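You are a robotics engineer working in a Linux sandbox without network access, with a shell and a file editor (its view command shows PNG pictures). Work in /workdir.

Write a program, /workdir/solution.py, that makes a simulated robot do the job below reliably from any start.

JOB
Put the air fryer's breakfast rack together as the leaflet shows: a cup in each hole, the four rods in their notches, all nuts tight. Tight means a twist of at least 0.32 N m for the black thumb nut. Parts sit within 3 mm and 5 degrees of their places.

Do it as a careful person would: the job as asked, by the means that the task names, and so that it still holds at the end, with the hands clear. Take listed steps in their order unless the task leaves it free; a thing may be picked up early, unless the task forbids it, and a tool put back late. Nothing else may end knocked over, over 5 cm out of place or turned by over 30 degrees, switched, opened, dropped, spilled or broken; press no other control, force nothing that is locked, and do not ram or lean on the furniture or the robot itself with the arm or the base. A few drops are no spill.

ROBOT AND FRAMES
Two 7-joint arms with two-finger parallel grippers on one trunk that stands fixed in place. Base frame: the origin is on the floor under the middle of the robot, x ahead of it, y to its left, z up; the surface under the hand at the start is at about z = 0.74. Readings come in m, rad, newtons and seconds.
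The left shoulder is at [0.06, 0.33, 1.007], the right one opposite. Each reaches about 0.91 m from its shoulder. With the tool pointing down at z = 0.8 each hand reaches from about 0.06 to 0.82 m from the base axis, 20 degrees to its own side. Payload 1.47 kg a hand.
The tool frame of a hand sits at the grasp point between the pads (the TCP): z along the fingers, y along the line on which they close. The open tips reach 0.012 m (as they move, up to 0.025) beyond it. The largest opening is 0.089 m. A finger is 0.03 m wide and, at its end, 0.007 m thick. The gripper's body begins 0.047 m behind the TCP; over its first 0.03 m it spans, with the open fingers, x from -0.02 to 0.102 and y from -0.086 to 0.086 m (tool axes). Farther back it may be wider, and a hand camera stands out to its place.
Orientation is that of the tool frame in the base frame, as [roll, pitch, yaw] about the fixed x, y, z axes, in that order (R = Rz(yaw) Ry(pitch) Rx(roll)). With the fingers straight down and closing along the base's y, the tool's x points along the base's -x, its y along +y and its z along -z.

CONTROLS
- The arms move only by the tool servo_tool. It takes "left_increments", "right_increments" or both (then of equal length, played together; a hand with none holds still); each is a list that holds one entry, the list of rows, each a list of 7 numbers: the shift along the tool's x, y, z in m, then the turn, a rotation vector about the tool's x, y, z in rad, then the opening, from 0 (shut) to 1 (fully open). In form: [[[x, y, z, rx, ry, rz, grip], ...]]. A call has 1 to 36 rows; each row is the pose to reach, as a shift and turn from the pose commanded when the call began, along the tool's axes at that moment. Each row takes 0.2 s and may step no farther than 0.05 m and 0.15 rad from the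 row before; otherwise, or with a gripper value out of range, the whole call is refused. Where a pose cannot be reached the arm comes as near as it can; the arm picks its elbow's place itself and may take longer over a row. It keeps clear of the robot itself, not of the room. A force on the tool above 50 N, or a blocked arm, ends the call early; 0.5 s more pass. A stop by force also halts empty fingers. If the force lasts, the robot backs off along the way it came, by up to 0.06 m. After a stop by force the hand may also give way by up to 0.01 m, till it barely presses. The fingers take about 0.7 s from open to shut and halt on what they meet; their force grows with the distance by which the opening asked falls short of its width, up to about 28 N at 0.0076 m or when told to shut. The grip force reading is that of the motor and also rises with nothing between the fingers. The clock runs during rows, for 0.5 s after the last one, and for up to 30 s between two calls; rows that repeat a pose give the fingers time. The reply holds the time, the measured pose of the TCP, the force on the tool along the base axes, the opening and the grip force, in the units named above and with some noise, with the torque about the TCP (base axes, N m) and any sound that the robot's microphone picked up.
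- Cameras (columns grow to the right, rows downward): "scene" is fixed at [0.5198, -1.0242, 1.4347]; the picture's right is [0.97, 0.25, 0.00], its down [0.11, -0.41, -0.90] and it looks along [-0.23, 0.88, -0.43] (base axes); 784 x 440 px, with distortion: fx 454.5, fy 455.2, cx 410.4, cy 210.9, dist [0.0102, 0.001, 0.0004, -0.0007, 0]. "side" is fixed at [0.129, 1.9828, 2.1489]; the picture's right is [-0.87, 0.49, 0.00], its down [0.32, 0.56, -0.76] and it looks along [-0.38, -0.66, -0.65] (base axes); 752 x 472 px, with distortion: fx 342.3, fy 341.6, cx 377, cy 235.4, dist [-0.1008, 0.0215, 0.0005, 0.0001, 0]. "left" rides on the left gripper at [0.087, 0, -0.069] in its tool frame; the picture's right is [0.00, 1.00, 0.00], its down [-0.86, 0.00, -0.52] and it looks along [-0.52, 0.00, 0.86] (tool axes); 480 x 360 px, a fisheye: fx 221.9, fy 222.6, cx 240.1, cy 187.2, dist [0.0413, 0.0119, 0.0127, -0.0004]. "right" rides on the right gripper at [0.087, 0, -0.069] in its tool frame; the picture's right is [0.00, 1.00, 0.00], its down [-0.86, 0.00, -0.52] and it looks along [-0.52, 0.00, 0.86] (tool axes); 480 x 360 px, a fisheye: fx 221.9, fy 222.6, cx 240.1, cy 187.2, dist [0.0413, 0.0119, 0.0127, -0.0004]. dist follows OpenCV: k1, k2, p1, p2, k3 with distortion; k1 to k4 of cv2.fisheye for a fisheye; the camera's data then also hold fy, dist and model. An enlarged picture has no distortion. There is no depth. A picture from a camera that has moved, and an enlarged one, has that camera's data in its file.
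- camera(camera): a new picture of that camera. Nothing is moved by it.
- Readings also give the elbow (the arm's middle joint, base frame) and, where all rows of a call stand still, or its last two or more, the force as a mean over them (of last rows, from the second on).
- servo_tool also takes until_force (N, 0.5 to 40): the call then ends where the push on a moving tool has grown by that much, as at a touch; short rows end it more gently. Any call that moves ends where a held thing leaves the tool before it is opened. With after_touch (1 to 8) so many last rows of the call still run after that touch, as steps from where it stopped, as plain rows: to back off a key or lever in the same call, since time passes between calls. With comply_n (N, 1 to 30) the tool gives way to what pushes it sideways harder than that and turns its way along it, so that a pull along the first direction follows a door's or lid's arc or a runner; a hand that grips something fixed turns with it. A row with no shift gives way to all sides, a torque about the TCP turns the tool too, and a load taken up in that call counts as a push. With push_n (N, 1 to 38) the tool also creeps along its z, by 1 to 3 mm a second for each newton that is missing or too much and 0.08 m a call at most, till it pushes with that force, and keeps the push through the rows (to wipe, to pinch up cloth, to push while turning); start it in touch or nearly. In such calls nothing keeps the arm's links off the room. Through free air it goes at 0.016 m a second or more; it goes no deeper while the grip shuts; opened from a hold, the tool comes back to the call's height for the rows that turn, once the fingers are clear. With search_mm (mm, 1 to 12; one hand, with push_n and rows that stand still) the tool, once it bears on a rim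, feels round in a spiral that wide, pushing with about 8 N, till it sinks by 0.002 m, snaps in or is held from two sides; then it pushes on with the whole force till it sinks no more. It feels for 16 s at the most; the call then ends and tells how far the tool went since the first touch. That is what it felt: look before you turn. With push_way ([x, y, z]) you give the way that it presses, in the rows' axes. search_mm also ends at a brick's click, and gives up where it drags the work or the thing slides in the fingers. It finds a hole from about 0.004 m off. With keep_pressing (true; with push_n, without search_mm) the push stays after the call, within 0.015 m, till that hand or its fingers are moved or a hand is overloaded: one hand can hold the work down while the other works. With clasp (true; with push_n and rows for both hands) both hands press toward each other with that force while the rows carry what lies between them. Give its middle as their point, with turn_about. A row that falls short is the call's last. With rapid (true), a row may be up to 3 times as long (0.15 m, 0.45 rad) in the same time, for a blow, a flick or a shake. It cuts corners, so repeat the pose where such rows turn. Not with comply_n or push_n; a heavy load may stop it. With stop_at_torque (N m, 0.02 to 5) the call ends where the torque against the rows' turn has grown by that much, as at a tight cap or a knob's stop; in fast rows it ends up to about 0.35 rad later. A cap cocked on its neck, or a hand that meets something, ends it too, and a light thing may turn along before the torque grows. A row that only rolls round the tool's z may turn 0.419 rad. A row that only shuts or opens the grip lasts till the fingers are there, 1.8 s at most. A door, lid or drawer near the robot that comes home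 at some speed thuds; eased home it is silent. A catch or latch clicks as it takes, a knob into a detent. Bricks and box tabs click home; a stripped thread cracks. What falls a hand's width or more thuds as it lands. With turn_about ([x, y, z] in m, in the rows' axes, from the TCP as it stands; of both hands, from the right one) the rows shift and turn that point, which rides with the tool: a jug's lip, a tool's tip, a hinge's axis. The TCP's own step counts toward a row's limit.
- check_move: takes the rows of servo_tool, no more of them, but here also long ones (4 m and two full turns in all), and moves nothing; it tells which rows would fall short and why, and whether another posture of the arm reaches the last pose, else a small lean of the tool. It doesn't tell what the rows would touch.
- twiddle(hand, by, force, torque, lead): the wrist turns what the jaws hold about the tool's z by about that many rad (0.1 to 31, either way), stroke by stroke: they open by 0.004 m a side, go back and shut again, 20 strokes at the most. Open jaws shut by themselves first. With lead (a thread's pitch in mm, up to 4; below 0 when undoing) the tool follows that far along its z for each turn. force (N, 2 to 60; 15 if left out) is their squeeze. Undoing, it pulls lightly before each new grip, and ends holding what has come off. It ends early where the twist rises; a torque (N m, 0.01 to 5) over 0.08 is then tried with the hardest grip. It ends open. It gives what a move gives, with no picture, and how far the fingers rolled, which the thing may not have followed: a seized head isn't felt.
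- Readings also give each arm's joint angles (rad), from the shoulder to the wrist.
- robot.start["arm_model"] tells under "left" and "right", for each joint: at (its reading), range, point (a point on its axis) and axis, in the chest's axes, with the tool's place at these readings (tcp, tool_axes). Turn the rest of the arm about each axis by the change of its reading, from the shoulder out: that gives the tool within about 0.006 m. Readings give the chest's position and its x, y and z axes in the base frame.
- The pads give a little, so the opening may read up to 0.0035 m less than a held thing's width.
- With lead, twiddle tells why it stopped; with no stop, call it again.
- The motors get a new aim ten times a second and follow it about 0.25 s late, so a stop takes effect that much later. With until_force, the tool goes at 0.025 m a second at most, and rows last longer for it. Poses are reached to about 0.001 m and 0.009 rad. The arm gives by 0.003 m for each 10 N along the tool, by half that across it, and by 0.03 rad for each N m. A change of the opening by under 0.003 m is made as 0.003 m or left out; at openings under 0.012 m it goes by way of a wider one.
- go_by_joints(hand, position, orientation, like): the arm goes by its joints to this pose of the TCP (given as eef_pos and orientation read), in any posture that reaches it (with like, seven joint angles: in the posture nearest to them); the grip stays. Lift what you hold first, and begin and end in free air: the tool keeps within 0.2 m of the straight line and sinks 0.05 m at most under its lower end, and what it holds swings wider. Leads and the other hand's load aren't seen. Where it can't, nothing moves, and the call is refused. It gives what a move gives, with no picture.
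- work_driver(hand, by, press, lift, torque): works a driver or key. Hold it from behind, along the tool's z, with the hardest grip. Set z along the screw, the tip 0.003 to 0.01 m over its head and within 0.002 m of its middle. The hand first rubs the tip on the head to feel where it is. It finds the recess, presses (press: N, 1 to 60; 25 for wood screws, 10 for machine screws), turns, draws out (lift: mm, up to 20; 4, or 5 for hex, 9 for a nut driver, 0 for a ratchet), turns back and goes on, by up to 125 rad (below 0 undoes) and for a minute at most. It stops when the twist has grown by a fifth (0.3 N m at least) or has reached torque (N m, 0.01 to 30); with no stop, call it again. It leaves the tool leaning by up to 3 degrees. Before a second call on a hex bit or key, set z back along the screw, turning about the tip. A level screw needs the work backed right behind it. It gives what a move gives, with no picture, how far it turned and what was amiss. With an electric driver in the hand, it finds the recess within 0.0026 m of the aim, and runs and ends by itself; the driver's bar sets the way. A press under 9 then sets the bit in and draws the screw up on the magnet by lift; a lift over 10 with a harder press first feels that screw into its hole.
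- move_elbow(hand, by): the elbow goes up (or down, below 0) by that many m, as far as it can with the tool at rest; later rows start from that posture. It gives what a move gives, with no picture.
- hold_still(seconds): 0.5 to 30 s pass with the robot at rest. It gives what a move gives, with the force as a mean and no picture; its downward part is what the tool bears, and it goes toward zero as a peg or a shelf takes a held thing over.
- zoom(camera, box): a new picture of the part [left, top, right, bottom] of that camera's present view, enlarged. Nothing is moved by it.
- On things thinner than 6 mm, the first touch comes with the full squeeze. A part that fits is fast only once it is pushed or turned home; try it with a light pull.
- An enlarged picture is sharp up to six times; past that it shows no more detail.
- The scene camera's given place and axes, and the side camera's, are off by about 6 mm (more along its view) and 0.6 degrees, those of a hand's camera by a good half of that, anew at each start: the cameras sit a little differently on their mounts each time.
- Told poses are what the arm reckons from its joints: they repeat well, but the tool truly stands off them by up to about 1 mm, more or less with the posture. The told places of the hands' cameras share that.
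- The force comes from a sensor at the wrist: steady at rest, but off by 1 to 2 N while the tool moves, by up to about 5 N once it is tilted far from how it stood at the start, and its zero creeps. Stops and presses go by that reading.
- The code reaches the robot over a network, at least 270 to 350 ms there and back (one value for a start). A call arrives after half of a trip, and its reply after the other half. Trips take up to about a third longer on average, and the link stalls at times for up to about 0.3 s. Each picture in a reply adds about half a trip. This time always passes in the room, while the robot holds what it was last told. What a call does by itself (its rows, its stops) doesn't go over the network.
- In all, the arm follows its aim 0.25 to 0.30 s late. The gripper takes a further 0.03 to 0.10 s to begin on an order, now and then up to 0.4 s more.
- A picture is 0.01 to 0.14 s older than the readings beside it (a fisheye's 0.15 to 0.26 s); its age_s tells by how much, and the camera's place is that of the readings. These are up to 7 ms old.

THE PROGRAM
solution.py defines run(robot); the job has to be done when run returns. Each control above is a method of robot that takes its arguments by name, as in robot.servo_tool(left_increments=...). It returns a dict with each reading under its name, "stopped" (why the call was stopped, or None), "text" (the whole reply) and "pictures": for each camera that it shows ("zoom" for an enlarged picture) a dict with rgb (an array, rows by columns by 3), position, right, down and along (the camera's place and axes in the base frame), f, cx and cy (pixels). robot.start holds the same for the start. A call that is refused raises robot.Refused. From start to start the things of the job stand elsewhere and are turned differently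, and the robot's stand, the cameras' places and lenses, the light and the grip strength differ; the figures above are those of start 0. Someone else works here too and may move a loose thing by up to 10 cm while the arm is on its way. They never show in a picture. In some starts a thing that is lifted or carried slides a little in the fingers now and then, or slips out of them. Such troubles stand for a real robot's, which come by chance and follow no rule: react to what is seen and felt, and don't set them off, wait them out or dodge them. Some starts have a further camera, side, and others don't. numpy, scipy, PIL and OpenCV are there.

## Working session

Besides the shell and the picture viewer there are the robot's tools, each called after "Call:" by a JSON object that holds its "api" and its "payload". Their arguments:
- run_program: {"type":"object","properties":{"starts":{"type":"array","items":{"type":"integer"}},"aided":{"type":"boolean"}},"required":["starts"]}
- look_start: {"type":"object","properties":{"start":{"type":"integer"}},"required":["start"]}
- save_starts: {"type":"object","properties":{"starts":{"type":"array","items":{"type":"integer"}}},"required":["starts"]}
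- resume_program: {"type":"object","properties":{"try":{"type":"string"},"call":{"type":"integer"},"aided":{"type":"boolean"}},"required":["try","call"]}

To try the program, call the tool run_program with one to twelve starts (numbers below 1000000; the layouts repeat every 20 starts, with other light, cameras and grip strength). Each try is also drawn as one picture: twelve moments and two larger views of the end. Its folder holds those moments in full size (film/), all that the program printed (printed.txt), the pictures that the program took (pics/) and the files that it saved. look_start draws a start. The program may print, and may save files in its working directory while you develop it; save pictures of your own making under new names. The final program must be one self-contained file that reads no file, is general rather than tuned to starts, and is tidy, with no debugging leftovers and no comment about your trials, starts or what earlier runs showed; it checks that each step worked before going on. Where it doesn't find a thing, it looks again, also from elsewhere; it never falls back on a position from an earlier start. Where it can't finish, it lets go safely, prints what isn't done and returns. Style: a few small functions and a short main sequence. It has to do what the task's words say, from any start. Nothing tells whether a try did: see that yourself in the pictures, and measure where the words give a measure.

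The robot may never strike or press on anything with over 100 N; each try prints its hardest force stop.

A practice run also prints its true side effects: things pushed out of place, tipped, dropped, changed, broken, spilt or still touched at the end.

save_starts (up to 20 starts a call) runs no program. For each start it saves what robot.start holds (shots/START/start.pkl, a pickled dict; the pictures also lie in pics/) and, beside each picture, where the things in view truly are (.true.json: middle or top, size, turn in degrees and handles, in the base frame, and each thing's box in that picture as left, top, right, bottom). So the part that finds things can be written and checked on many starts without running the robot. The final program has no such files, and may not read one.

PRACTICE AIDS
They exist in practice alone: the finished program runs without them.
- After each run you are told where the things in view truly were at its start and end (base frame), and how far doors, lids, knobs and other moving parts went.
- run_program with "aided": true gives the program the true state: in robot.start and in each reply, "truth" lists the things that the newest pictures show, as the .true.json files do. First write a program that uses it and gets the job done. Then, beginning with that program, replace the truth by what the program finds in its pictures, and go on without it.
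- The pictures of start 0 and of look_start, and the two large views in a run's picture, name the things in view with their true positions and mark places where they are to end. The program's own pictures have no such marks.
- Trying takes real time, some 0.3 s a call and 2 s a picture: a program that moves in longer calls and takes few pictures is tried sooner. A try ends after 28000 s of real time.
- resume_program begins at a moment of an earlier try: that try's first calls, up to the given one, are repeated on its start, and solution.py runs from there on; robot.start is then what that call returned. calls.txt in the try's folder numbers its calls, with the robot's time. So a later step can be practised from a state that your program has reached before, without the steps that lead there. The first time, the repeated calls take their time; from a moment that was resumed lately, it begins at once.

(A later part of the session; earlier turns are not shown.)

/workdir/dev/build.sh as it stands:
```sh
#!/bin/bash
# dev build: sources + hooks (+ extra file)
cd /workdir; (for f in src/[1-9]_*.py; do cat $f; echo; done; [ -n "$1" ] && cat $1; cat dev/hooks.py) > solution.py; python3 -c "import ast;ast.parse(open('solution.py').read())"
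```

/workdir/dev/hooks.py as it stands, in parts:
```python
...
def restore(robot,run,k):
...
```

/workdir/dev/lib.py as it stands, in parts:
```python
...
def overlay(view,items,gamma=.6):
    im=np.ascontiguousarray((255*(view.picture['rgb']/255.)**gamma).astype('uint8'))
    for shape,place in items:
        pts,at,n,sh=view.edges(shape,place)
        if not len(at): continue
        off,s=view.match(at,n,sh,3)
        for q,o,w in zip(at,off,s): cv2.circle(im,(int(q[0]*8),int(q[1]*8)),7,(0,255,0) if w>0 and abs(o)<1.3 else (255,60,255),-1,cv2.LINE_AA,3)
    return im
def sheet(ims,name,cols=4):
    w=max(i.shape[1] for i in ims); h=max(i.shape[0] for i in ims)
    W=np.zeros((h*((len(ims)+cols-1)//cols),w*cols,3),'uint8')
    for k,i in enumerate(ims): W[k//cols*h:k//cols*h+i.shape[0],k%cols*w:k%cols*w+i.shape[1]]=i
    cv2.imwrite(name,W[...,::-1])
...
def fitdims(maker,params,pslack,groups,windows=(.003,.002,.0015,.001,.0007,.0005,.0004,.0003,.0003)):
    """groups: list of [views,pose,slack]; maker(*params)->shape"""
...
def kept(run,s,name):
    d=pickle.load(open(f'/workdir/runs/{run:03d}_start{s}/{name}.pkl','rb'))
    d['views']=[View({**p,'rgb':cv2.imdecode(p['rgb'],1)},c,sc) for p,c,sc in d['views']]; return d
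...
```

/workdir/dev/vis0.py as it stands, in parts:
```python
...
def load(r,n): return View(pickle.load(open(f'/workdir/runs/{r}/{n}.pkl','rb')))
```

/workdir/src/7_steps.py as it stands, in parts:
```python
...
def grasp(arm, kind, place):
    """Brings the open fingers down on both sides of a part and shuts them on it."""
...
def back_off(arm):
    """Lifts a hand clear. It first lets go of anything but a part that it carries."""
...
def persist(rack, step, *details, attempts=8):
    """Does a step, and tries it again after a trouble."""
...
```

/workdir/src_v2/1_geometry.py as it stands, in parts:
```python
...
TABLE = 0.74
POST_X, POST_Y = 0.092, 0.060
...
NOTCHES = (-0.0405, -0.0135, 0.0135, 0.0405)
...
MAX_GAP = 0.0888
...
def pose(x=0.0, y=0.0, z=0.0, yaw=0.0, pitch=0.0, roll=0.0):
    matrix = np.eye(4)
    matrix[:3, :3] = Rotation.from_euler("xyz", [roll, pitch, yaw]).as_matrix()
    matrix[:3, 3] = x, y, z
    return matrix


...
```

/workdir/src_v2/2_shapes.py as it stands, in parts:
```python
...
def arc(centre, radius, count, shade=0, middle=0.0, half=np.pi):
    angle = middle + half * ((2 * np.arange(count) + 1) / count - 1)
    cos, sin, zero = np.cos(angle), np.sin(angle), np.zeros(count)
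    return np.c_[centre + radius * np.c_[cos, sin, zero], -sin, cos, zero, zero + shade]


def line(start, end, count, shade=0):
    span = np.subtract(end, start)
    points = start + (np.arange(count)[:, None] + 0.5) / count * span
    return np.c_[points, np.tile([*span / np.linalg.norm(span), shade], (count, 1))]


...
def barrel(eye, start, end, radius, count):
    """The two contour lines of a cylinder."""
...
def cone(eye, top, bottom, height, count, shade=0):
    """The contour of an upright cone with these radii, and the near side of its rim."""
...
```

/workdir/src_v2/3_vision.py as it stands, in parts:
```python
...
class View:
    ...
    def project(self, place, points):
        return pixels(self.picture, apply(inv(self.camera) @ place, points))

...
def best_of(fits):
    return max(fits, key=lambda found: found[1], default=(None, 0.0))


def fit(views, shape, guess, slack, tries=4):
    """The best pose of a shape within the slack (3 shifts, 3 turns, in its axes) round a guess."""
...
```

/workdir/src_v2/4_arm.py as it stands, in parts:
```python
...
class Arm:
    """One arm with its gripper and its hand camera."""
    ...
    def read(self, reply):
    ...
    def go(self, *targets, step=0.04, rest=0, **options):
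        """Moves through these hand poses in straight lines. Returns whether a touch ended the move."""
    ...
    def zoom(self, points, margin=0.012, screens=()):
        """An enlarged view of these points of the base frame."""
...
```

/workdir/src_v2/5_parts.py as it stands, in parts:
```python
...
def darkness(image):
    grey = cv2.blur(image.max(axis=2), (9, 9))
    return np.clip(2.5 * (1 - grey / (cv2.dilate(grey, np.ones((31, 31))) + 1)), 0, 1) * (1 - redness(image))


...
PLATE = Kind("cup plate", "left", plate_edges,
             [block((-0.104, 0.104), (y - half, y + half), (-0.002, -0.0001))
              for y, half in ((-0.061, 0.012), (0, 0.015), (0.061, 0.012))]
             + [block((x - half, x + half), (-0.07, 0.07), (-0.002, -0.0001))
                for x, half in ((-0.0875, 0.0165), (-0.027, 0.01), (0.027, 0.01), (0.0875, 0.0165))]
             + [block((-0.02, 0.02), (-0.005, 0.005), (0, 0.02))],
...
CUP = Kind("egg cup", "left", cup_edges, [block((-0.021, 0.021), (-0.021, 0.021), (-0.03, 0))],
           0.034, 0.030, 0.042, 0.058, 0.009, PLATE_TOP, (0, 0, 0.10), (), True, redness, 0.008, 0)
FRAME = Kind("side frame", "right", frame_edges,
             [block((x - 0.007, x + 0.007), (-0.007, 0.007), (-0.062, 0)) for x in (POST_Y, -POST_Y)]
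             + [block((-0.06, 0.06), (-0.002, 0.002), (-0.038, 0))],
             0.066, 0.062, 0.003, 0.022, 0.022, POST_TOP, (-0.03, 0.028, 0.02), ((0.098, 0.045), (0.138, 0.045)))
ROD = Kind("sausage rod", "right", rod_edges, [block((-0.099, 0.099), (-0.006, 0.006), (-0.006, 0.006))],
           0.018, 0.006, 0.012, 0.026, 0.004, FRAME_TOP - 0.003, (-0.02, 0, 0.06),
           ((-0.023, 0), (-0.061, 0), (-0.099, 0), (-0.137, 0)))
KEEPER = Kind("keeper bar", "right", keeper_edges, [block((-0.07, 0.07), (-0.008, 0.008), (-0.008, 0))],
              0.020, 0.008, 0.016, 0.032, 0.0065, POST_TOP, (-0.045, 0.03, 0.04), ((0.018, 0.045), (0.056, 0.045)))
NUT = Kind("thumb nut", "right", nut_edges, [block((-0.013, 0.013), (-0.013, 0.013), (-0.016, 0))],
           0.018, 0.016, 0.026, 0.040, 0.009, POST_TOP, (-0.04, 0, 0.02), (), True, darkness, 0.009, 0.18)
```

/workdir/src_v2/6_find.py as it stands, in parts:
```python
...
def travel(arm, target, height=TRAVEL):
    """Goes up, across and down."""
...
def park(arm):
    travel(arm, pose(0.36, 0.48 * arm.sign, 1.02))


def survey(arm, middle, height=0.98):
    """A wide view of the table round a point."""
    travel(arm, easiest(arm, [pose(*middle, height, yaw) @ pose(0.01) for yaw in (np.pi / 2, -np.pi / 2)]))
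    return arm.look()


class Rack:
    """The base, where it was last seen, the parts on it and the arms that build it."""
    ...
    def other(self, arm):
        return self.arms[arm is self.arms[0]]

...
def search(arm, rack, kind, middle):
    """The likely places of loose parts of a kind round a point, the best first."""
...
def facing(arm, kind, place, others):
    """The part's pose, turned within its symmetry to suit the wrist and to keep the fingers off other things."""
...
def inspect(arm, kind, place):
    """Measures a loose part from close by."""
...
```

```bash
cd /workdir && cat > dev/x_drop.py <<'EOF'
def run(robot):
    rng=np.random.default_rng(int(abs(robot.start['left_eef_pos'][0])*1e5))
    rack = Rack((Arm(robot, "left"), Arm(robot, "right")))
    for arm in reversed(rack.arms): persist(rack, get_bearings, arm, rack, attempts=3)
    left,right=rack.arms
    for arm,kinds in ((left,(CUP,PLATE)),(right,(NUT,ROD,KEEPER,FRAME))):
        park(rack.other(arm))
        for kind in kinds:
            if kind.holders: places=[facing(arm,kind,arm.tray@pose(x,y,kind.level,np.pi/2),[]) for x,y in kind.holders]
            else:
                ps=search(arm,rack,kind,arm.tray[:2,3]-(0,0.1*(kind is NUT)))[:{'egg cup':6,'cup plate':1,'thumb nut':4}[kind.name]]
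                places=[facing(arm,kind,p,ps) for p in ps]
            for place in places:
                try:
                    place=inspect(arm,kind,place)
                    if place is None: continue
                    grasp(arm,kind,place); arm.go(arm.aim@pose(z=.015),step=.005)
                    k=rng.integers(0,2); t=rng.normal(0,1,3)*(.03,.08,.03)
                    rows=[[0,0,-.04*(i+1),*(t*min(i+1,2)/2),(arm.opening if i<k else kind.width+.008)/MAX_GAP] for i in range(4)]
                    r=robot.servo_tool(**{arm.side+'_increments':[rows]}); arm.read(r); arm.aim=arm.pose.copy(); arm.opening=kind.room
                    print(kind.name,k,'thud' in r['text'],r['stopped'])
                except Trouble as e:
                    print(e); back_off(arm)
            v=survey(arm,arm.tray[:2,3]-(0,0.1*(kind is NUT)))
            cv2.imwrite('after_%s.png'%kind.name.split()[-1],v.picture['rgb'][...,::-1])
    park(right)
EOF
dev/build.sh dev/x_drop.py
```

```text
(no output)
```

Call:
{"api": "run_program", "payload": {"starts": [20,21,22,23,24,25]}}

```text
start 20: the program ran to its end; ended at 427 s after 274 calls; force stops 0; side effects: none; picture: runs/032_start20/film.png
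truly, at the start (base frame, m): rack base middle [0.475, 0.138, 0.79], turned 177.0 degrees; cup plate middle [0.55, 0.415, 0.766], turned -90.0 degrees; egg cup middle [0.433, 0.519, 0.759], turned -143.0 degrees; egg cup middle [0.425, 0.415, 0.759], turned -90.0 degrees; egg cup middle [0.425, 0.339, 0.759], turned -90.0 degrees; egg cup middle [0.351, 0.491, 0.759], turned -90.0 degrees; egg cup middle [0.351, 0.415, 0.759], turned -90.0 degrees; egg cup middle [0.351, 0.339, 0.759], turned -90.0 degrees; side frame middle [0.613, -0.11, 0.775], turned -90.0 degrees; keeper bar middle [0.531, -0.11, 0.756], turned -90.0 degrees; side frame middle [0.573, -0.11, 0.775], turned -90.0 degrees; keeper bar middle [0.493, -0.11, 0.756], turned -90.0 degrees; sausage rod middle [0.453, -0.155, 0.758], turned 0.0 degrees; sausage rod middle [0.415, -0.155, 0.758], turned 0.0 degrees; sausage rod middle [0.377, -0.155, 0.758], turned 0.0 degrees; sausage rod middle [0.339, -0.155, 0.758], turned 0.0 degrees
truly, at the end (base frame, m): rack base middle [0.475, 0.138, 0.79], turned 177.0 degrees; cup plate middle [0.549, 0.413, 0.766], turned -90.0 degrees; egg cup middle [0.438, 0.519, 0.759], turned -145.0 degrees; egg cup middle [0.424, 0.414, 0.759], turned -94.0 degrees; egg cup middle [0.425, 0.338, 0.759], turned -90.0 degrees; egg cup middle [0.349, 0.492, 0.759], turned -89.0 degrees; egg cup middle [0.351, 0.415, 0.759], turned -92.0 degrees; egg cup middle [0.355, 0.339, 0.759], turned -89.0 degrees; side frame middle [0.611, -0.109, 0.775], turned -90.0 degrees; keeper bar middle [0.53, -0.11, 0.756], turned -90.0 degrees; side frame middle [0.571, -0.11, 0.775], turned -90.0 degrees; keeper bar middle [0.496, -0.11, 0.756], turned -90.0 degrees; sausage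 rod middle [0.453, -0.157, 0.758], turned -180.0 degrees; sausage rod middle [0.414, -0.155, 0.758], turned -180.0 degrees; sausage rod middle [0.376, -0.155, 0.758], turned 0.0 degrees; sausage rod middle [0.338, -0.156, 0.758], turned 0.0 degrees
egg cup 0 False None
egg cup 0 False None
egg cup 0 False None
egg cup 0 False None
egg cup 1 False None
egg cup 1 False None
cup plate 0 False None
thumb nut 0 False None
thumb nut 0 False None
the fingers met something on the way to the thumb nut
thumb nut 1 False None
sausage rod 0 False None
sausage rod 0 False None
sausage rod 0 False None
sausage rod 1 False None
keeper bar 1 False None
keeper bar 0 False None
side frame 0 False None
side frame 0 False None
real 246

start 21: the program ran to its end; ended at 408 s after 266 calls; force stops 0; side effects: none; picture: runs/032_start21/film.png
truly, at the start (base frame, m): rack base middle [0.551, 0.073, 0.79], turned 106.0 degrees; cup plate middle [0.615, 0.369, 0.766], turned -90.0 degrees; egg cup middle [0.49, 0.445, 0.759], turned -90.0 degrees; egg cup middle [0.49, 0.369, 0.759], turned -90.0 degrees; egg cup middle [0.49, 0.293, 0.759], turned -90.0 degrees; egg cup middle [0.416, 0.445, 0.759], turned -90.0 degrees; egg cup middle [0.416, 0.369, 0.759], turned -90.0 degrees; egg cup middle [0.416, 0.293, 0.759], turned -90.0 degrees; side frame middle [0.663, -0.16, 0.775], turned -90.0 degrees; keeper bar middle [0.581, -0.16, 0.756], turned -90.0 degrees; side frame middle [0.623, -0.16, 0.775], turned -90.0 degrees; keeper bar middle [0.543, -0.16, 0.756], turned -90.0 degrees; sausage rod middle [0.503, -0.205, 0.758], turned 0.0 degrees; sausage rod middle [0.465, -0.205, 0.758], turned 0.0 degrees; sausage rod middle [0.427, -0.205, 0.758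], turned 0.0 degrees; sausage rod middle [0.389, -0.205, 0.758], turned 0.0 degrees
truly, at the end (base frame, m): rack base middle [0.551, 0.073, 0.79], turned 106.0 degrees; cup plate middle [0.617, 0.371, 0.766], turned -89.0 degrees; egg cup middle [0.488, 0.446, 0.759], turned -92.0 degrees; egg cup middle [0.47, 0.346, 0.759], turned -88.0 degrees; egg cup middle [0.49, 0.293, 0.759], turned -90.0 degrees; egg cup middle [0.412, 0.447, 0.759], turned -92.0 degrees; egg cup middle [0.416, 0.371, 0.759], turned -92.0 degrees; egg cup middle [0.418, 0.295, 0.759], turned -87.0 degrees; side frame middle [0.663, -0.159, 0.775], turned -90.0 degrees; keeper bar middle [0.58, -0.16, 0.756], turned -89.0 degrees; side frame middle [0.623, -0.16, 0.775], turned -90.0 degrees; keeper bar middle [0.545, -0.161, 0.756], turned -91.0 degrees; sausage rod middle [0.502, -0.204, 0.758], turned 0.0 degrees; sausage rod middle [0.465, -0.205, 0.758], turned 0.0 degrees; sausage rod middle [0.427, -0.205, 0.758], turned 0.0 degrees; sausage rod middle [0.389, -0.203, 0.758], turned 0.0 degrees
egg cup 0 False None
the fingers met something on the way to the egg cup
egg cup 0 False None
egg cup 0 False None
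the fingers met something on the way to the egg cup
egg cup 1 False None
cup plate 1 False None
thumb nut 1 False None
the fingers met something on the way to the thumb nut
thumb nut 0 False None
thumb nut 0 False None
sausage rod 1 False None
sausage rod 1 False None
sausage rod 0 False None
sausage rod 1 False None
keeper bar 1 False None
keeper bar 0 False None
side frame 0 False None
side frame 0 False None
real 232

start 22: the program ran to its end; ended at 420 s after 270 calls; force stops 0; side effects: none; picture: runs/032_start22/film.png
truly, at the start (base frame, m): rack base middle [0.394, 0.074, 0.79], turned 74.0 degrees; cup plate middle [0.501, 0.36, 0.766], turned -90.0 degrees; egg cup middle [0.376, 0.436, 0.759], turned -90.0 degrees; egg cup middle [0.376, 0.36, 0.759], turned -90.0 degrees; egg cup middle [0.376, 0.284, 0.759], turned -90.0 degrees; egg cup middle [0.302, 0.436, 0.759], turned -90.0 degrees; egg cup middle [0.302, 0.36, 0.759], turned -90.0 degrees; egg cup middle [0.302, 0.284, 0.759], turned -90.0 degrees; side frame middle [0.563, -0.16, 0.775], turned -90.0 degrees; keeper bar middle [0.481, -0.16, 0.756], turned -90.0 degrees; side frame middle [0.523, -0.16, 0.775], turned -90.0 degrees; keeper bar middle [0.443, -0.16, 0.756], turned -90.0 degrees; sausage rod middle [0.403, -0.205, 0.758], turned 0.0 degrees; sausage rod middle [0.365, -0.205, 0.758], turned 0.0 degrees; sausage rod middle [0.327, -0.205, 0.758], turned 0.0 degrees; sausage rod middle [0.289, -0.205, 0.758], turned 0.0 degrees
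truly, at the end (base frame, m): rack base middle [0.394, 0.074, 0.79], turned 74.0 degrees; cup plate middle [0.501, 0.36, 0.766], turned -90.0 degrees; egg cup middle [0.376, 0.436, 0.759], turned -91.0 degrees; egg cup middle [0.376, 0.357, 0.759], turned -91.0 degrees; egg cup middle [0.377, 0.282, 0.759], turned -87.0 degrees; egg cup middle [0.302, 0.435, 0.759], turned -90.0 degrees; egg cup middle [0.301, 0.358, 0.759], turned -92.0 degrees; egg cup middle [0.302, 0.28, 0.759], turned -84.0 degrees; side frame middle [0.562, -0.16, 0.775], turned -90.0 degrees; keeper bar middle [0.481, -0.158, 0.756], turned -88.0 degrees; side frame middle [0.522, -0.16, 0.775], turned -90.0 degrees; keeper bar middle [0.442, -0.16, 0.756], turned -90.0 degrees; sausage rod middle [0.403, -0.206, 0.758], turned 180.0 degrees; sausage rod middle [0.365, -0.205, 0.758], turned 180.0 degrees; sausage rod middle [0.326, -0.205, 0.758], turned 0.0 degrees; sausage rod middle [0.289, -0.204, 0.758], turned 180.0 degrees
egg cup 0 False None
egg cup 0 False None
egg cup 1 False None
egg cup 0 False None
egg cup 1 False None
egg cup 1 False None
cup plate 0 False None
thumb nut 0 False None
the fingers met something on the way to the thumb nut
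thumb nut 1 False None
thumb nut 1 False None
sausage rod 0 False None
sausage rod 0 False None
sausage rod 0 False None
sausage rod 0 False None
keeper bar 0 False None
keeper bar 1 False None
side frame 1 False None
side frame 0 False None
real 244

start 23: the program ran to its end; ended at 401 s after 265 calls; force stops 0; side effects: none; picture: runs/032_start23/film.png
truly, at the start (base frame, m): rack base middle [0.41, 0.17, 0.79], turned -177.0 degrees; cup plate middle [0.5, 0.465, 0.766], turned -90.0 degrees; egg cup middle [0.37, 0.549, 0.759], turned 61.0 degrees; egg cup middle [0.375, 0.465, 0.759], turned -90.0 degrees; egg cup middle [0.375, 0.389, 0.759], turned -90.0 degrees; egg cup middle [0.301, 0.541, 0.759], turned -90.0 degrees; egg cup middle [0.301, 0.465, 0.759], turned -90.0 degrees; egg cup middle [0.301, 0.389, 0.759], turned -90.0 degrees; side frame middle [0.563, -0.06, 0.775], turned -90.0 degrees; keeper bar middle [0.481, -0.06, 0.756], turned -90.0 degrees; side frame middle [0.523, -0.06, 0.775], turned -90.0 degrees; keeper bar middle [0.443, -0.06, 0.756], turned -90.0 degrees; sausage rod middle [0.402, -0.105, 0.758], turned 0.0 degrees; sausage rod middle [0.364, -0.105, 0.758], turned 0.0 degrees; sausage rod middle [0.326, -0.105, 0.758], turned 0.0 degrees; sausage rod middle [0.288, -0.105, 0.758], turned 0.0 degrees
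truly, at the end (base frame, m): rack base middle [0.41, 0.17, 0.79], turned -177.0 degrees; cup plate middle [0.503, 0.465, 0.766], turned -90.0 degrees; egg cup middle [0.373, 0.55, 0.759], turned 54.0 degrees; egg cup middle [0.376, 0.466, 0.759], turned -87.0 degrees; egg cup middle [0.377, 0.39, 0.759], turned -96.0 degrees; egg cup middle [0.301, 0.544, 0.759], turned -87.0 degrees; egg cup middle [0.305, 0.466, 0.759], turned -85.0 degrees; egg cup middle [0.3, 0.39, 0.759], turned -93.0 degrees; side frame middle [0.567, -0.06, 0.776], turned -90.0 degrees; keeper bar middle [0.483, -0.059, 0.756], turned -90.0 degrees; side frame middle [0.544, -0.057, 0.784], turned -90.0 degrees; keeper bar middle [0.446, -0.059, 0.756], turned -90.0 degrees; sausage rod middle [0.403, -0.102, 0.758], turned 0.0 degrees; sausage rod middle [0.365, -0.106, 0.758], turned -180.0 degrees; sausage rod middle [0.327, -0.106, 0.758], turned 0.0 degrees; sausage rod middle [0.289, -0.105, 0.758], turned 0.0 degrees
egg cup 1 False None
egg cup 1 False None
egg cup 0 False None
egg cup 1 False None
egg cup 1 False None
egg cup 1 False None
cup plate 1 False None
thumb nut 0 False None
thumb nut 0 False None
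the fingers met something on the way to the thumb nut
thumb nut 1 False None
sausage rod 1 False None
sausage rod 0 False None
sausage rod 1 False None
sausage rod 0 False None
keeper bar 1 False None
keeper bar 1 False None
side frame 1 False None
real 240

start 24: the program ran to its end; ended at 399 s after 263 calls; force stops 0; side effects: none; picture: runs/032_start24/film.png
truly, at the start (base frame, m): rack base middle [0.443, 0.088, 0.79], turned -154.0 degrees; cup plate middle [0.5, 0.365, 0.766], turned -90.0 degrees; egg cup middle [0.375, 0.441, 0.759], turned -90.0 degrees; egg cup middle [0.375, 0.365, 0.759], turned -90.0 degrees; egg cup middle [0.375, 0.289, 0.759], turned -90.0 degrees; egg cup middle [0.301, 0.441, 0.759], turned -90.0 degrees; egg cup middle [0.301, 0.365, 0.759], turned -90.0 degrees; egg cup middle [0.301, 0.289, 0.759], turned -90.0 degrees; side frame middle [0.563, -0.16, 0.775], turned -90.0 degrees; keeper bar middle [0.481, -0.16, 0.756], turned -90.0 degrees; side frame middle [0.523, -0.16, 0.775], turned -90.0 degrees; keeper bar middle [0.443, -0.16, 0.756], turned -90.0 degrees; sausage rod middle [0.403, -0.205, 0.758], turned 0.0 degrees; sausage rod middle [0.365, -0.205, 0.758], turned 0.0 degrees; sausage rod middle [0.327, -0.205, 0.758], turned 0.0 degrees; sausage rod middle [0.289, -0.205, 0.758], turned 0.0 degrees
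truly, at the end (base frame, m): rack base middle [0.443, 0.088, 0.79], turned -154.0 degrees; cup plate middle [0.504, 0.365, 0.766], turned -90.0 degrees; egg cup middle [0.375, 0.439, 0.759], turned -92.0 degrees; egg cup middle [0.373, 0.363, 0.759], turned -92.0 degrees; egg cup middle [0.376, 0.289, 0.759], turned -86.0 degrees; egg cup middle [0.301, 0.442, 0.759], turned -90.0 degrees; egg cup middle [0.322, 0.343, 0.759], turned -87.0 degrees; egg cup middle [0.299, 0.288, 0.759], turned -87.0 degrees; side frame middle [0.559, -0.16, 0.775], turned -90.0 degrees; keeper bar middle [0.476, -0.16, 0.756], turned -90.0 degrees; side frame middle [0.519, -0.16, 0.775], turned -90.0 degrees; keeper bar middle [0.443, -0.161, 0.756], turned -92.0 degrees; sausage rod middle [0.4, -0.202, 0.758], turned 0.0 degrees; sausage rod middle [0.361, -0.209, 0.758], turned 0.0 degrees; sausage rod middle [0.324, -0.207, 0.758], turned -180.0 degrees; sausage rod middle [0.285, -0.205, 0.758], turned 0.0 degrees
egg cup 0 False None
egg cup 1 False None
egg cup 0 False None
egg cup 1 False None
egg cup 0 False None
the fingers met something on the way to the egg cup
cup plate 1 True None
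thumb nut 0 False None
the fingers met something on the way to the thumb nut
thumb nut 1 False None
sausage rod 1 False None
sausage rod 1 False None
sausage rod 1 False None
sausage rod 0 False None
keeper bar 1 False None
keeper bar 0 False None
side frame 1 False None
side frame 1 False None
real 237

start 25: the program ran to its end; ended at 400 s after 271 calls; force stops 0; side effects: none; picture: runs/032_start25/film.png
truly, at the start (base frame, m): rack base middle [0.396, 0.132, 0.79], turned -55.0 degrees; cup plate middle [0.5, 0.415, 0.766], turned -90.0 degrees; egg cup middle [0.388, 0.502, 0.759], turned -91.0 degrees; egg cup middle [0.375, 0.415, 0.759], turned -90.0 degrees; egg cup middle [0.375, 0.339, 0.759], turned -90.0 degrees; egg cup middle [0.301, 0.491, 0.759], turned -90.0 degrees; egg cup middle [0.301, 0.415, 0.759], turned -90.0 degrees; egg cup middle [0.301, 0.339, 0.759], turned -90.0 degrees; side frame middle [0.563, -0.11, 0.775], turned -90.0 degrees; keeper bar middle [0.481, -0.11, 0.756], turned -90.0 degrees; side frame middle [0.523, -0.11, 0.775], turned -90.0 degrees; keeper bar middle [0.443, -0.11, 0.756], turned -90.0 degrees; sausage rod middle [0.402, -0.155, 0.758], turned 0.0 degrees; sausage rod middle [0.364, -0.155, 0.758], turned 0.0 degrees; sausage rod middle [0.326, -0.155, 0.758], turned 0.0 degrees; sausage rod middle [0.288, -0.155, 0.758], turned 0.0 degrees
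truly, at the end (base frame, m): rack base middle [0.396, 0.132, 0.79], turned -55.0 degrees; cup plate middle [0.498, 0.415, 0.766], turned -90.0 degrees; egg cup middle [0.387, 0.503, 0.759], turned -94.0 degrees; egg cup middle [0.374, 0.414, 0.759], turned -93.0 degrees; egg cup middle [0.382, 0.341, 0.759], turned -90.0 degrees; egg cup middle [0.301, 0.491, 0.759], turned -90.0 degrees; egg cup middle [0.299, 0.417, 0.759], turned -86.0 degrees; egg cup middle [0.3, 0.339, 0.759], turned -91.0 degrees; side frame middle [0.598, -0.11, 0.756], turned -90.0 degrees; keeper bar middle [0.483, -0.113, 0.756], turned -90.0 degrees; side frame middle [0.523, -0.11, 0.775], turned -91.0 degrees; keeper bar middle [0.445, -0.109, 0.756], turned -90.0 degrees; sausage rod middle [0.403, -0.154, 0.758], turned 0.0 degrees; sausage rod middle [0.366, -0.154, 0.758], turned 0.0 degrees; sausage rod middle [0.327, -0.156, 0.758], turned 0.0 degrees; sausage rod middle [0.289, -0.156, 0.758], turned 0.0 degrees
egg cup 1 False None
egg cup 0 False None
egg cup 1 False None
egg cup 1 False None
egg cup 0 False None
egg cup 0 False None
cup plate 0 False None
the fingers missed the thumb nut
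the fingers met something on the way to the thumb nut
thumb nut 0 False None
thumb nut 1 False None
sausage rod 1 False None
sausage rod 0 False None
sausage rod 0 False None
sausage rod 0 False None
keeper bar 1 False None
keeper bar 1 False None
side frame 0 False None
side frame 1 False None
real 233
```

```bash
cd /workdir && for s in 20 22 25; do grep -E "thumb nut|met|gripped" runs/032_start$s/log.txt | sed -n '/thumb nut cand/,$p' | head -9 | cut -c1-230; echo; done; python3 - <<'EOF'
import cv2,numpy as np
ims=[]
for s in (20,22,23,25):
    row=[cv2.imread(f'/workdir/runs/032_start{s}/after_{n}.png') for n in ('nut','frame')]
    ims.append(np.vstack(row))
im=np.hstack(ims); im=(255*(im/255.)**.7).astype('uint8')
cv2.imwrite('/tmp/a.png',im)
EOF
```

```text
[133 217s f65] thumb nut candidates [([0.532, -0.216], 0.72), ([0.491, -0.253], 0.64), ([0.611, -0.216], 0.58), ([0.545, -0.315], 0.56), ([0.534, -0.173], 0.22)]
[136 222s f66] thumb nut seen at [ 531.67 -216.91  760.  ] 13.5 1.0
[141 231s f66] gripped 0.0252 27.4 [ 0.  -0.3  0. ] [ 0.25 -0.17  0.3  -0.6   3.    2.6 ]
[146 238s f67] thumb nut seen at [ 492.33 -254.95  759.76] 78.8 1.0
[151 247s f67] gripped 0.0252 27.7 [-0.3 -0.5  0.2] [ 0.52 -0.01  0.14 -1.6  -4.   -2.99]
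[156 255s f68] thumb nut seen at [ 611.53 -216.83  759.99] 0.3 1.0
[159 260s f68] met [ 0.57 -0.18  6.81 -1.59 -2.    1.53] [-0.1 -0.2  0. ] [ 0.01 -0.03  0.  ]
[164 269s f69] thumb nut seen at [ 547.22 -320.42  755.48] 70.4 1.0
[169 277s f69] gripped 0.0249 27.4 [-0.5 -0.4 -0.1] [ 0.2   0.23 -0.08  2.6  -1.99  4.42]

[130 215s f65] thumb nut candidates [([0.482, -0.266], 0.75), ([0.562, -0.266], 0.58), ([0.441, -0.376], 0.56), ([0.527, -0.405], 0.52), ([0.523, -0.531], 0.24)]
[133 220s f66] thumb nut seen at [ 482.72 -266.95  759.75] 8.6 1.0
[138 229s f66] gripped 0.0255 27.6 [0.2 0.1 0.3] [-0.18 -0.02 -0.55  0.59  3.   -0.08]
[143 235s f67] thumb nut seen at [ 562.46 -267.07  759.7 ] -4.2 1.0
[146 240s f67] met [ 0.25 -0.12  7.1  -3.59  2.    1.21] [ 0.4 -0.1  0.4] [0.01 0.06 0.01]
[151 249s f68] thumb nut seen at [ 442.05 -380.43  756.01] -6.9 1.0
[156 257s f68] gripped 0.026 23.5 [0.1 0.1 0.3] [ 0.26 -0.1  -0.31 -3.59 -0.01  3.27]
[161 265s f69] thumb nut seen at [ 530.01 -410.66  756.16] -9.1 1.0
[166 274s f69] gripped 0.0244 27.4 [ 0.3 -0.2  0.4] [-0.35  0.26  0.34  3.59 -0.01 -5.05]

[131 204s f65] thumb nut candidates [([0.483, -0.216], 0.76), ([0.563, -0.216], 0.72), ([0.481, -0.266], 0.65), ([0.485, -0.333], 0.56), ([0.525, -0.478], 0.3)]
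[134 208s f66] thumb nut seen at [ 483.93 -216.41  760.23] 49.5 1.0
[138 215s f66] gripped 0.0171 0.1 [-0.4  0.3  0.4] [ 0.35  0.01 -0.33 -3.59 -0.    0.07]
[143 222s f67] thumb nut seen at [ 564.2  -216.44  760.77] 1.3 1.0
[146 227s f67] met [ 0.19 -0.16  6.43  0.59  2.    2.53] [-0.1  0.1  0.1] [-0.04 -0.02  0.01]
[151 235s f68] thumb nut seen at [ 482.3  -266.63  760.42] 65.9 0.94
[156 244s f68] gripped 0.0255 27.3 [-0.1  0.   3.7] [-0.03 -0.11  1.18  0.41 -0.   -0.72]
[161 250s f69] thumb nut seen at [ 487.64 -337.04  756.62] -0.3 1.0
[166 259s f69] gripped 0.0252 24.8 [0.1 0.4 0. ] [ 0.23  0.54 -0.12 -0.6   2.    4.11]
```

View /tmp/a.png

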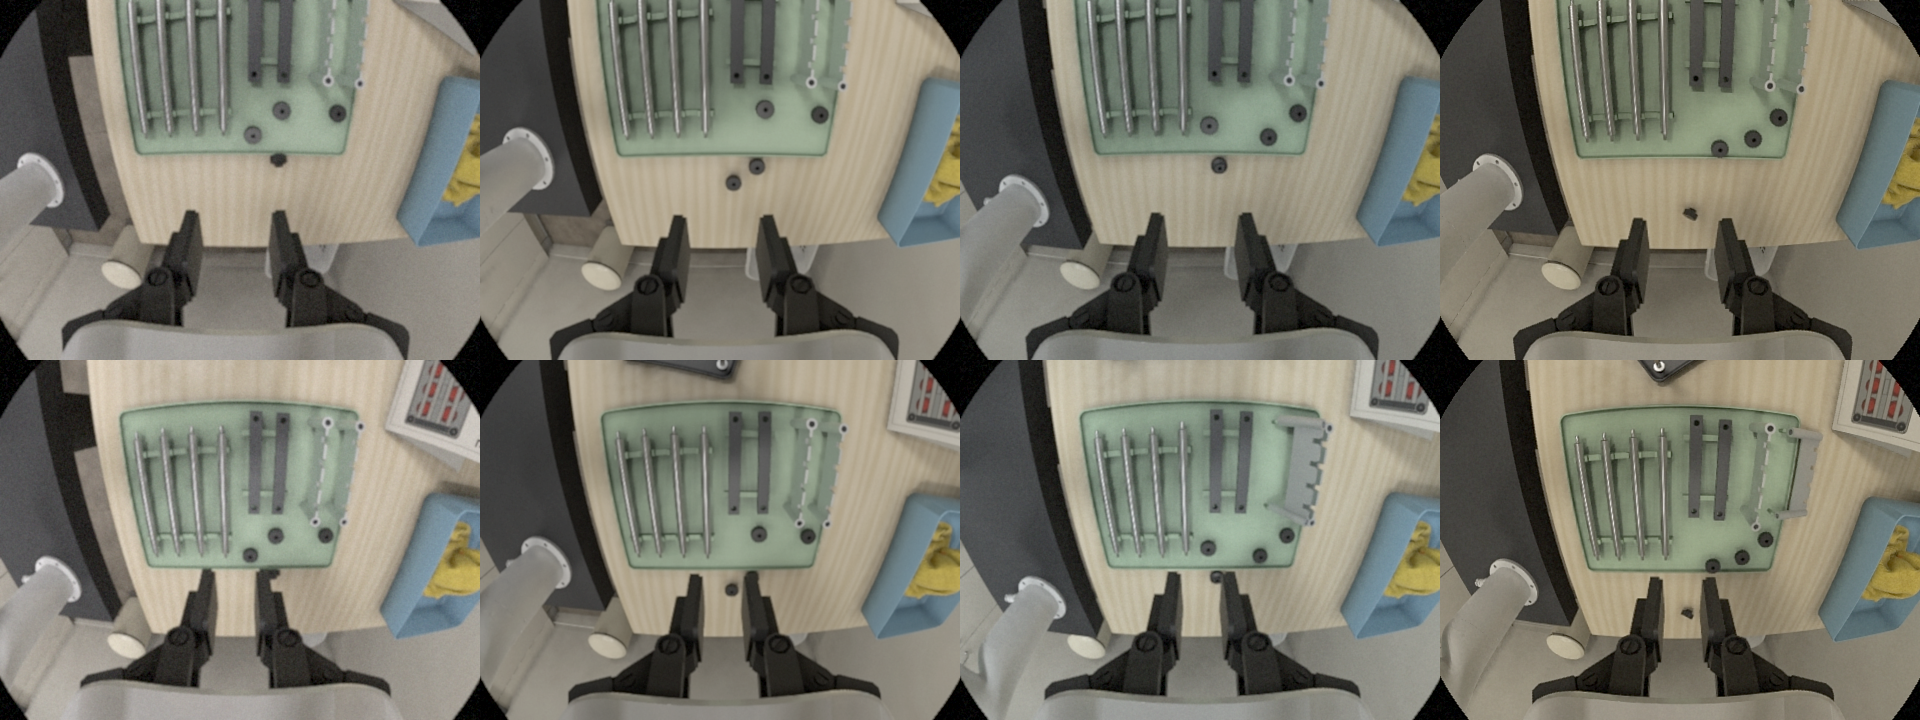

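```bash
cd /workdir && ls runs/029_start25/*.pkl | head -3; tail -2 runs/032_start25/calls.txt; cat > dev/x_look.py <<'EOF'
def keep(name,views,**k):
    pickle.dump(dict(views=[({**v.picture,'rgb':cv2.imencode('.png',v.picture['rgb'])[1]},v.camera,v.screens) for v in views],**k),open(name+'.pkl','wb'))
def run(robot):
    rack=restore(robot,'029_start25','0')
    for arm in rack.arms: arm.read(robot.start); arm.aim=arm.pose.copy()
    left,right=rack.arms; arm=right
    for name,c,half in (('frame',(0.598,-0.11,0.756),.07),('nut',None,.03)):
        if c is None:
            v=survey(arm,(0.5,-0.35)); g=np.arange(-100,101)*.0012; x,y=np.meshgrid(.5+g,-.35-g)
            at=v.project(np.eye(4),np.dstack([x,y,x*0+.753])).astype(np.float32); im=cv2.remap(v.picture['rgb'],at,None,1).astype(np.float32)
            d=darkness(im)*(y<-.31); d=cv2.GaussianBlur(d,(0,0),5); i=np.unravel_index(d.argmax(),d.shape); c=(x[i],y[i],.753); print(c)
        views=[]
        for yaw,dx,dy in ((np.pi/2,-.087,0),(np.pi/2,-.03,.05),(np.pi/2,-.03,-.05),(-np.pi/2,-.03,0),(0,-.02,0)):
            travel(arm,pose(*c,yaw)@pose(dx,dy,.13 if name=='frame' else .08),TABLE+.15)
            views.append(arm.zoom(np.array([c]),half))
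        keep(name,views,c=c)
    park(arm)
EOF
dev/build.sh dev/x_look.py
```

```text
runs/029_start25/ck0.pkl
runs/029_start25/ck1.pkl
runs/029_start25/ck10.pkl
270 397.7 s go_by_joints
271 399.7 s servo_tool
```

Call:
{"api": "resume_program", "payload": {"try": "032_start25", "call": 271}}

```text
start 25: the program ran to its end; ended at 465 s after 45 calls; force stops 0; side effects: none; picture: runs/033_start25/film.png
truly, at the start (base frame, m): rack base middle [0.396, 0.132, 0.79], turned -55.0 degrees; cup plate middle [0.5, 0.415, 0.766], turned -90.0 degrees; egg cup middle [0.388, 0.502, 0.759], turned -91.0 degrees; egg cup middle [0.375, 0.415, 0.759], turned -90.0 degrees; egg cup middle [0.375, 0.339, 0.759], turned -90.0 degrees; egg cup middle [0.301, 0.491, 0.759], turned -90.0 degrees; egg cup middle [0.301, 0.415, 0.759], turned -90.0 degrees; egg cup middle [0.301, 0.339, 0.759], turned -90.0 degrees; side frame middle [0.563, -0.11, 0.775], turned -90.0 degrees; keeper bar middle [0.481, -0.11, 0.756], turned -90.0 degrees; side frame middle [0.523, -0.11, 0.775], turned -90.0 degrees; keeper bar middle [0.443, -0.11, 0.756], turned -90.0 degrees; sausage rod middle [0.402, -0.155, 0.758], turned 0.0 degrees; sausage rod middle [0.364, -0.155, 0.758], turned 0.0 degrees; sausage rod middle [0.326, -0.155, 0.758], turned 0.0 degrees; sausage rod middle [0.288, -0.155, 0.758], turned 0.0 degrees
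truly, at the end (base frame, m): rack base middle [0.396, 0.132, 0.79], turned -55.0 degrees; cup plate middle [0.498, 0.415, 0.766], turned -90.0 degrees; egg cup middle [0.387, 0.503, 0.759], turned -94.0 degrees; egg cup middle [0.374, 0.414, 0.759], turned -93.0 degrees; egg cup middle [0.382, 0.341, 0.759], turned -90.0 degrees; egg cup middle [0.301, 0.491, 0.759], turned -90.0 degrees; egg cup middle [0.299, 0.417, 0.759], turned -86.0 degrees; egg cup middle [0.3, 0.339, 0.759], turned -91.0 degrees; side frame middle [0.598, -0.11, 0.756], turned -90.0 degrees; keeper bar middle [0.483, -0.113, 0.756], turned -90.0 degrees; side frame middle [0.523, -0.11, 0.775], turned -91.0 degrees; keeper bar middle [0.445, -0.109, 0.756], turned -90.0 degrees; sausage rod middle [0.403, -0.154, 0.758], turned 0.0 degrees; sausage rod middle [0.366, -0.154, 0.758], turned 0.0 degrees; sausage rod middle [0.327, -0.156, 0.758], turned 0.0 degrees; sausage rod middle [0.289, -0.156, 0.758], turned 0.0 degrees
(np.float64(0.44480000000000003), np.float64(-0.39199999999999996), 0.753)
real 197
```

```bash
cd /workdir && python3 - <<'EOF'
exec(open('dev/lib.py').read())
ims=[]
for n in ('frame','nut'):
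    d=kept(33,25,n)
    ims+=[(255*(v.picture['rgb']/255.)**.6).astype('uint8') for v in d['views'][:4]]
    print(ims[-1].shape)
sheet(ims,'/tmp/a.png',4)
EOF
```

```text
(480, 480, 3)
(480, 480, 3)
```

View /tmp/a.png

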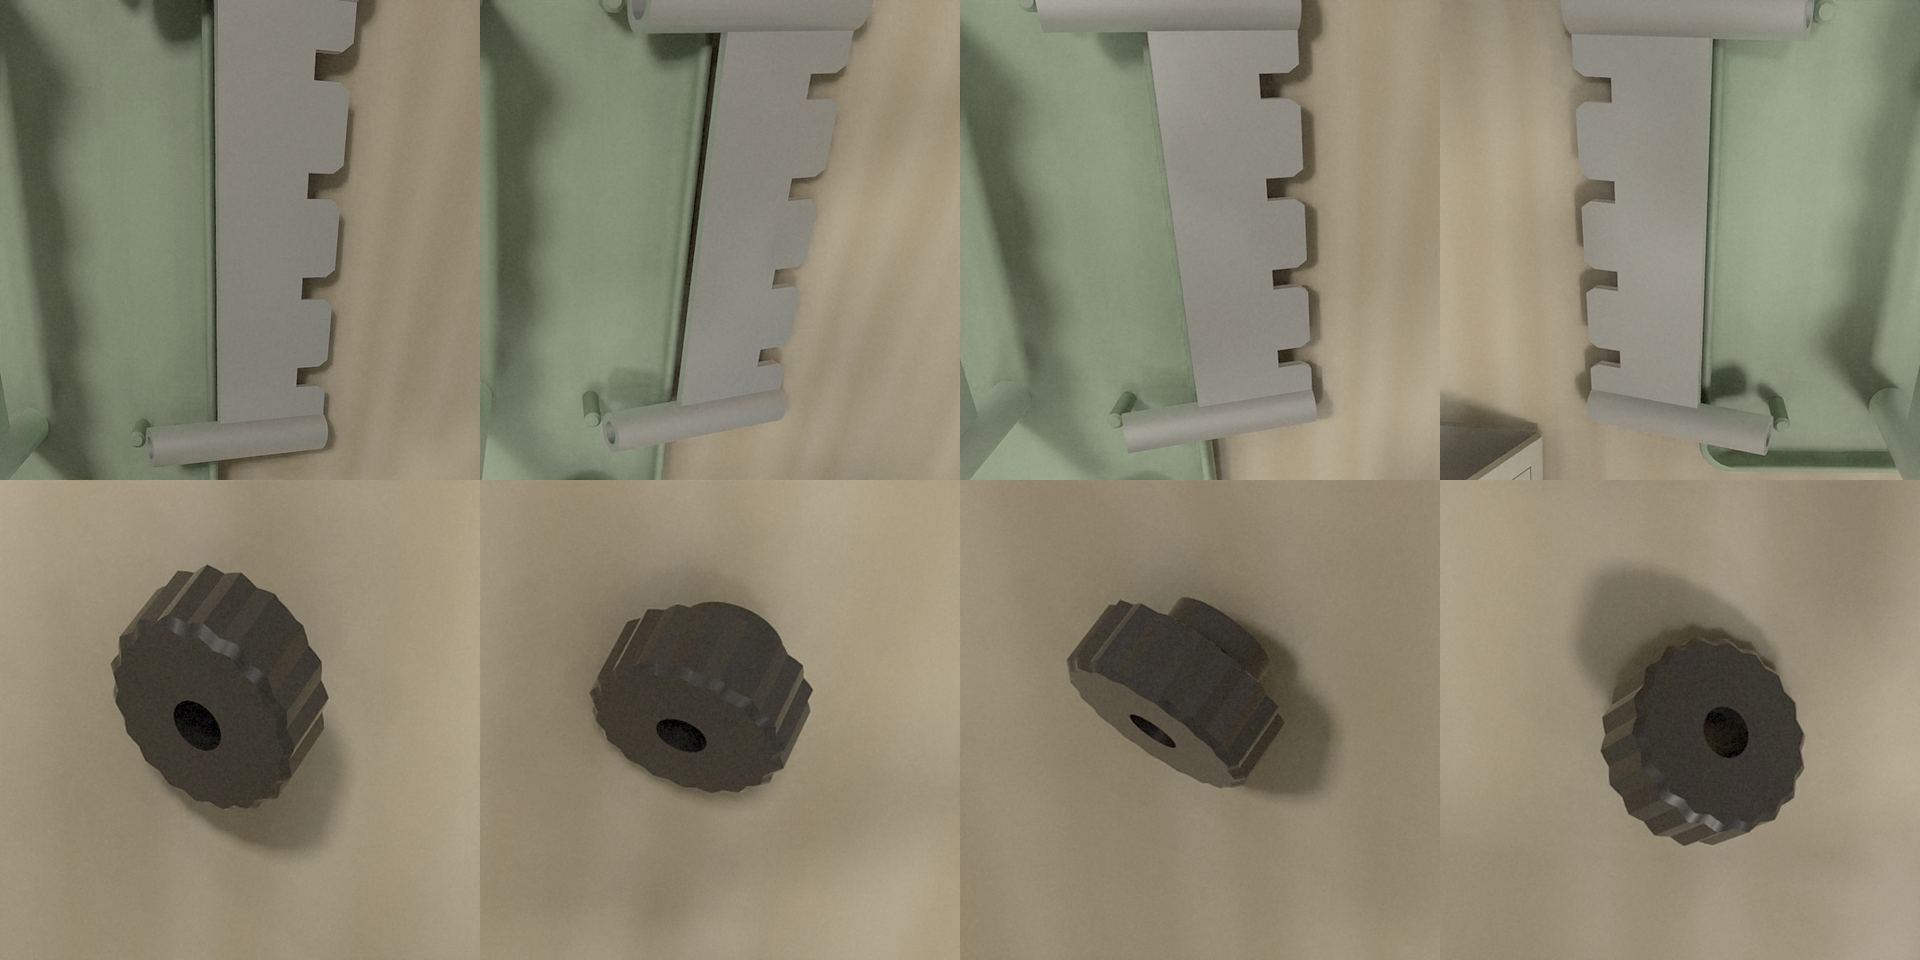

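```bash
cd /workdir && cat > /tmp/t.py <<'EOF'
exec(open('dev/lib.py').read())
def mk(web=.038,nw=.003,nd=.0113):
    def frame_side_edges(eye):
        y = np.copysign(0.0015, eye[1])
        edges = [line((-0.053, y, -web), (0.053, y, -web), 30)]
        for x in (POST_Y, -POST_Y):
            edges.append(barrel(eye, (x, 0, -0.002), (x, 0, -0.060), 0.0065, 12))
            edges += [arc((x, 0, z), 0.0065, 5, 0, np.arctan2(eye[1], eye[0] - x), 1.0) for z in (0, -0.062)]
        for x in NOTCHES:
            edges.append(line((x - 0.003, y, -nd), (x + 0.003, y, -nd), 2))
            for s in (1, -1):
                edges += [line((x + s * 0.0055, y, 0), (x + s * 0.013, y, 0), 3),
                          line((x + s * nw, y, -0.003), (x + s * nw, y, -0.011), 3)]
        return np.vstack(edges)
    return frame_side_edges
d=kept(33,25,'frame'); V=d['views']
g=pose(.628,-.11,.756,-np.pi/2)@pose(roll=-np.pi/2)
p,q=fit(V,mk(),g,(.006,.008,.008,.15,.05,.1)); print(p,q)
G=[[V,p,(.002,)*3+(.03,)*3]]
pr=fitdims(mk,(.038,.003,.0113),(.002,)*3,G); print(pr*1e3,G[0][1])
ims=[overlay(v,[(mk(*pr),G[0][1])]) for v in V[:4]]
def mkn(r=.0126,top=.0006,h=.010,rc=.007,hc=.016):
    def nut_side_edges(eye):
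        toward=np.arctan2(eye[1], eye[0]); up=eye[2]/np.linalg.norm(eye)
        edges=[cone(eye,r,r,h-top,36)-(0,0,top,0,0,0,0)]
        if up>.2: edges.append(arc((0,0,0),.00327,20))
        if up<.55: edges.append(arc((0,0,-hc),rc,10,0,toward,.8))
        return np.vstack(edges)
    return nut_side_edges
d=kept(33,25,'nut'); V=d['views']; t=time.time()
F=[fit(V[1:3],mkn(),pose(*d['c'],yaw,tilt)@pose(z=.006),(.006,.006,.006,.25,.15,0),2) for tilt in (.8,1.57) for yaw in np.arange(12)*np.pi/6]
print(time.time()-t,np.array([f[1] for f in F]))
p,q=best_of(F); p,q=fit(V,mkn(),p,(.002,)*3+(.1,.1,0)); print(p,q,np.degrees(np.arccos(p[2,2])))
G=[[V,p,(.002,)*3+(.05,.05,0)]]
pr=fitdims(mkn,(.0126,.0006,.010,.007,.016),(.001,)*5,G); print(pr*1e3,G[0][1],G[0][1][:3,3]*1e3)
ims+=[overlay(v,[(mkn(*pr),G[0][1])]) for v in V[:4]]
sheet(ims,'/tmp/a.png',4)
import pickle
s=pickle.load(open('shots/0/start.pkl','rb'))
for k in ('left','right'): print(k,s['arm_model'][k]['range'])
EOF
python3 /tmp/t.py
```

```text
[[ 0.   -0.24  0.97  0.63]
 [-1.   -0.    0.   -0.11]
 [ 0.   -0.97 -0.24  0.75]
 [ 0.    0.    0.    1.  ]] 0.6866764275256223
share 0.7668621700879765
[38.45  3.1  10.76] [[ 0.   -0.29  0.96  0.63]
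 [-1.   -0.    0.   -0.11]
 [-0.   -0.96 -0.29  0.75]
 [ 0.    0.    0.    1.  ]]
5.013741970062256 [0.5  0.5  0.5  0.51 0.47 0.48 0.48 0.79 0.79 0.83 0.49 0.43 0.47 0.49 0.54 0.49 0.46 0.47 0.49 0.49 0.51 0.55 0.43 0.48]
[[-0.03  0.88 -0.47  0.44]
 [-0.77 -0.32 -0.55 -0.39]
 [-0.64  0.34  0.69  0.76]
 [ 0.    0.    0.    1.  ]] 0.6688524590163935 46.48991772953492
share 0.5131147540983606
[12.77  0.46  9.44  6.75 16.18] [[-0.02  0.88 -0.47  0.44]
 [-0.76 -0.32 -0.57 -0.39]
 [-0.65  0.35  0.67  0.76]
 [ 0.    0.    0.    1.  ]] [ 439.92 -392.17  755.81]
left [[-3.05433, 3.05433], [-2.02458, 2.05949], [-3.05433, 3.05433], [-0.05236, 3.15905], [-3.05433, 3.05433], [-1.65806, 3.10669], [-3.05433, 3.05433]]
right [[-3.05433, 3.05433], [-2.02458, 2.05949], [-3.05433, 3.05433], [-0.05236, 3.15905], [-3.05433, 3.05433], [-1.65806, 3.10669], [-3.05433, 3.05433]]
```

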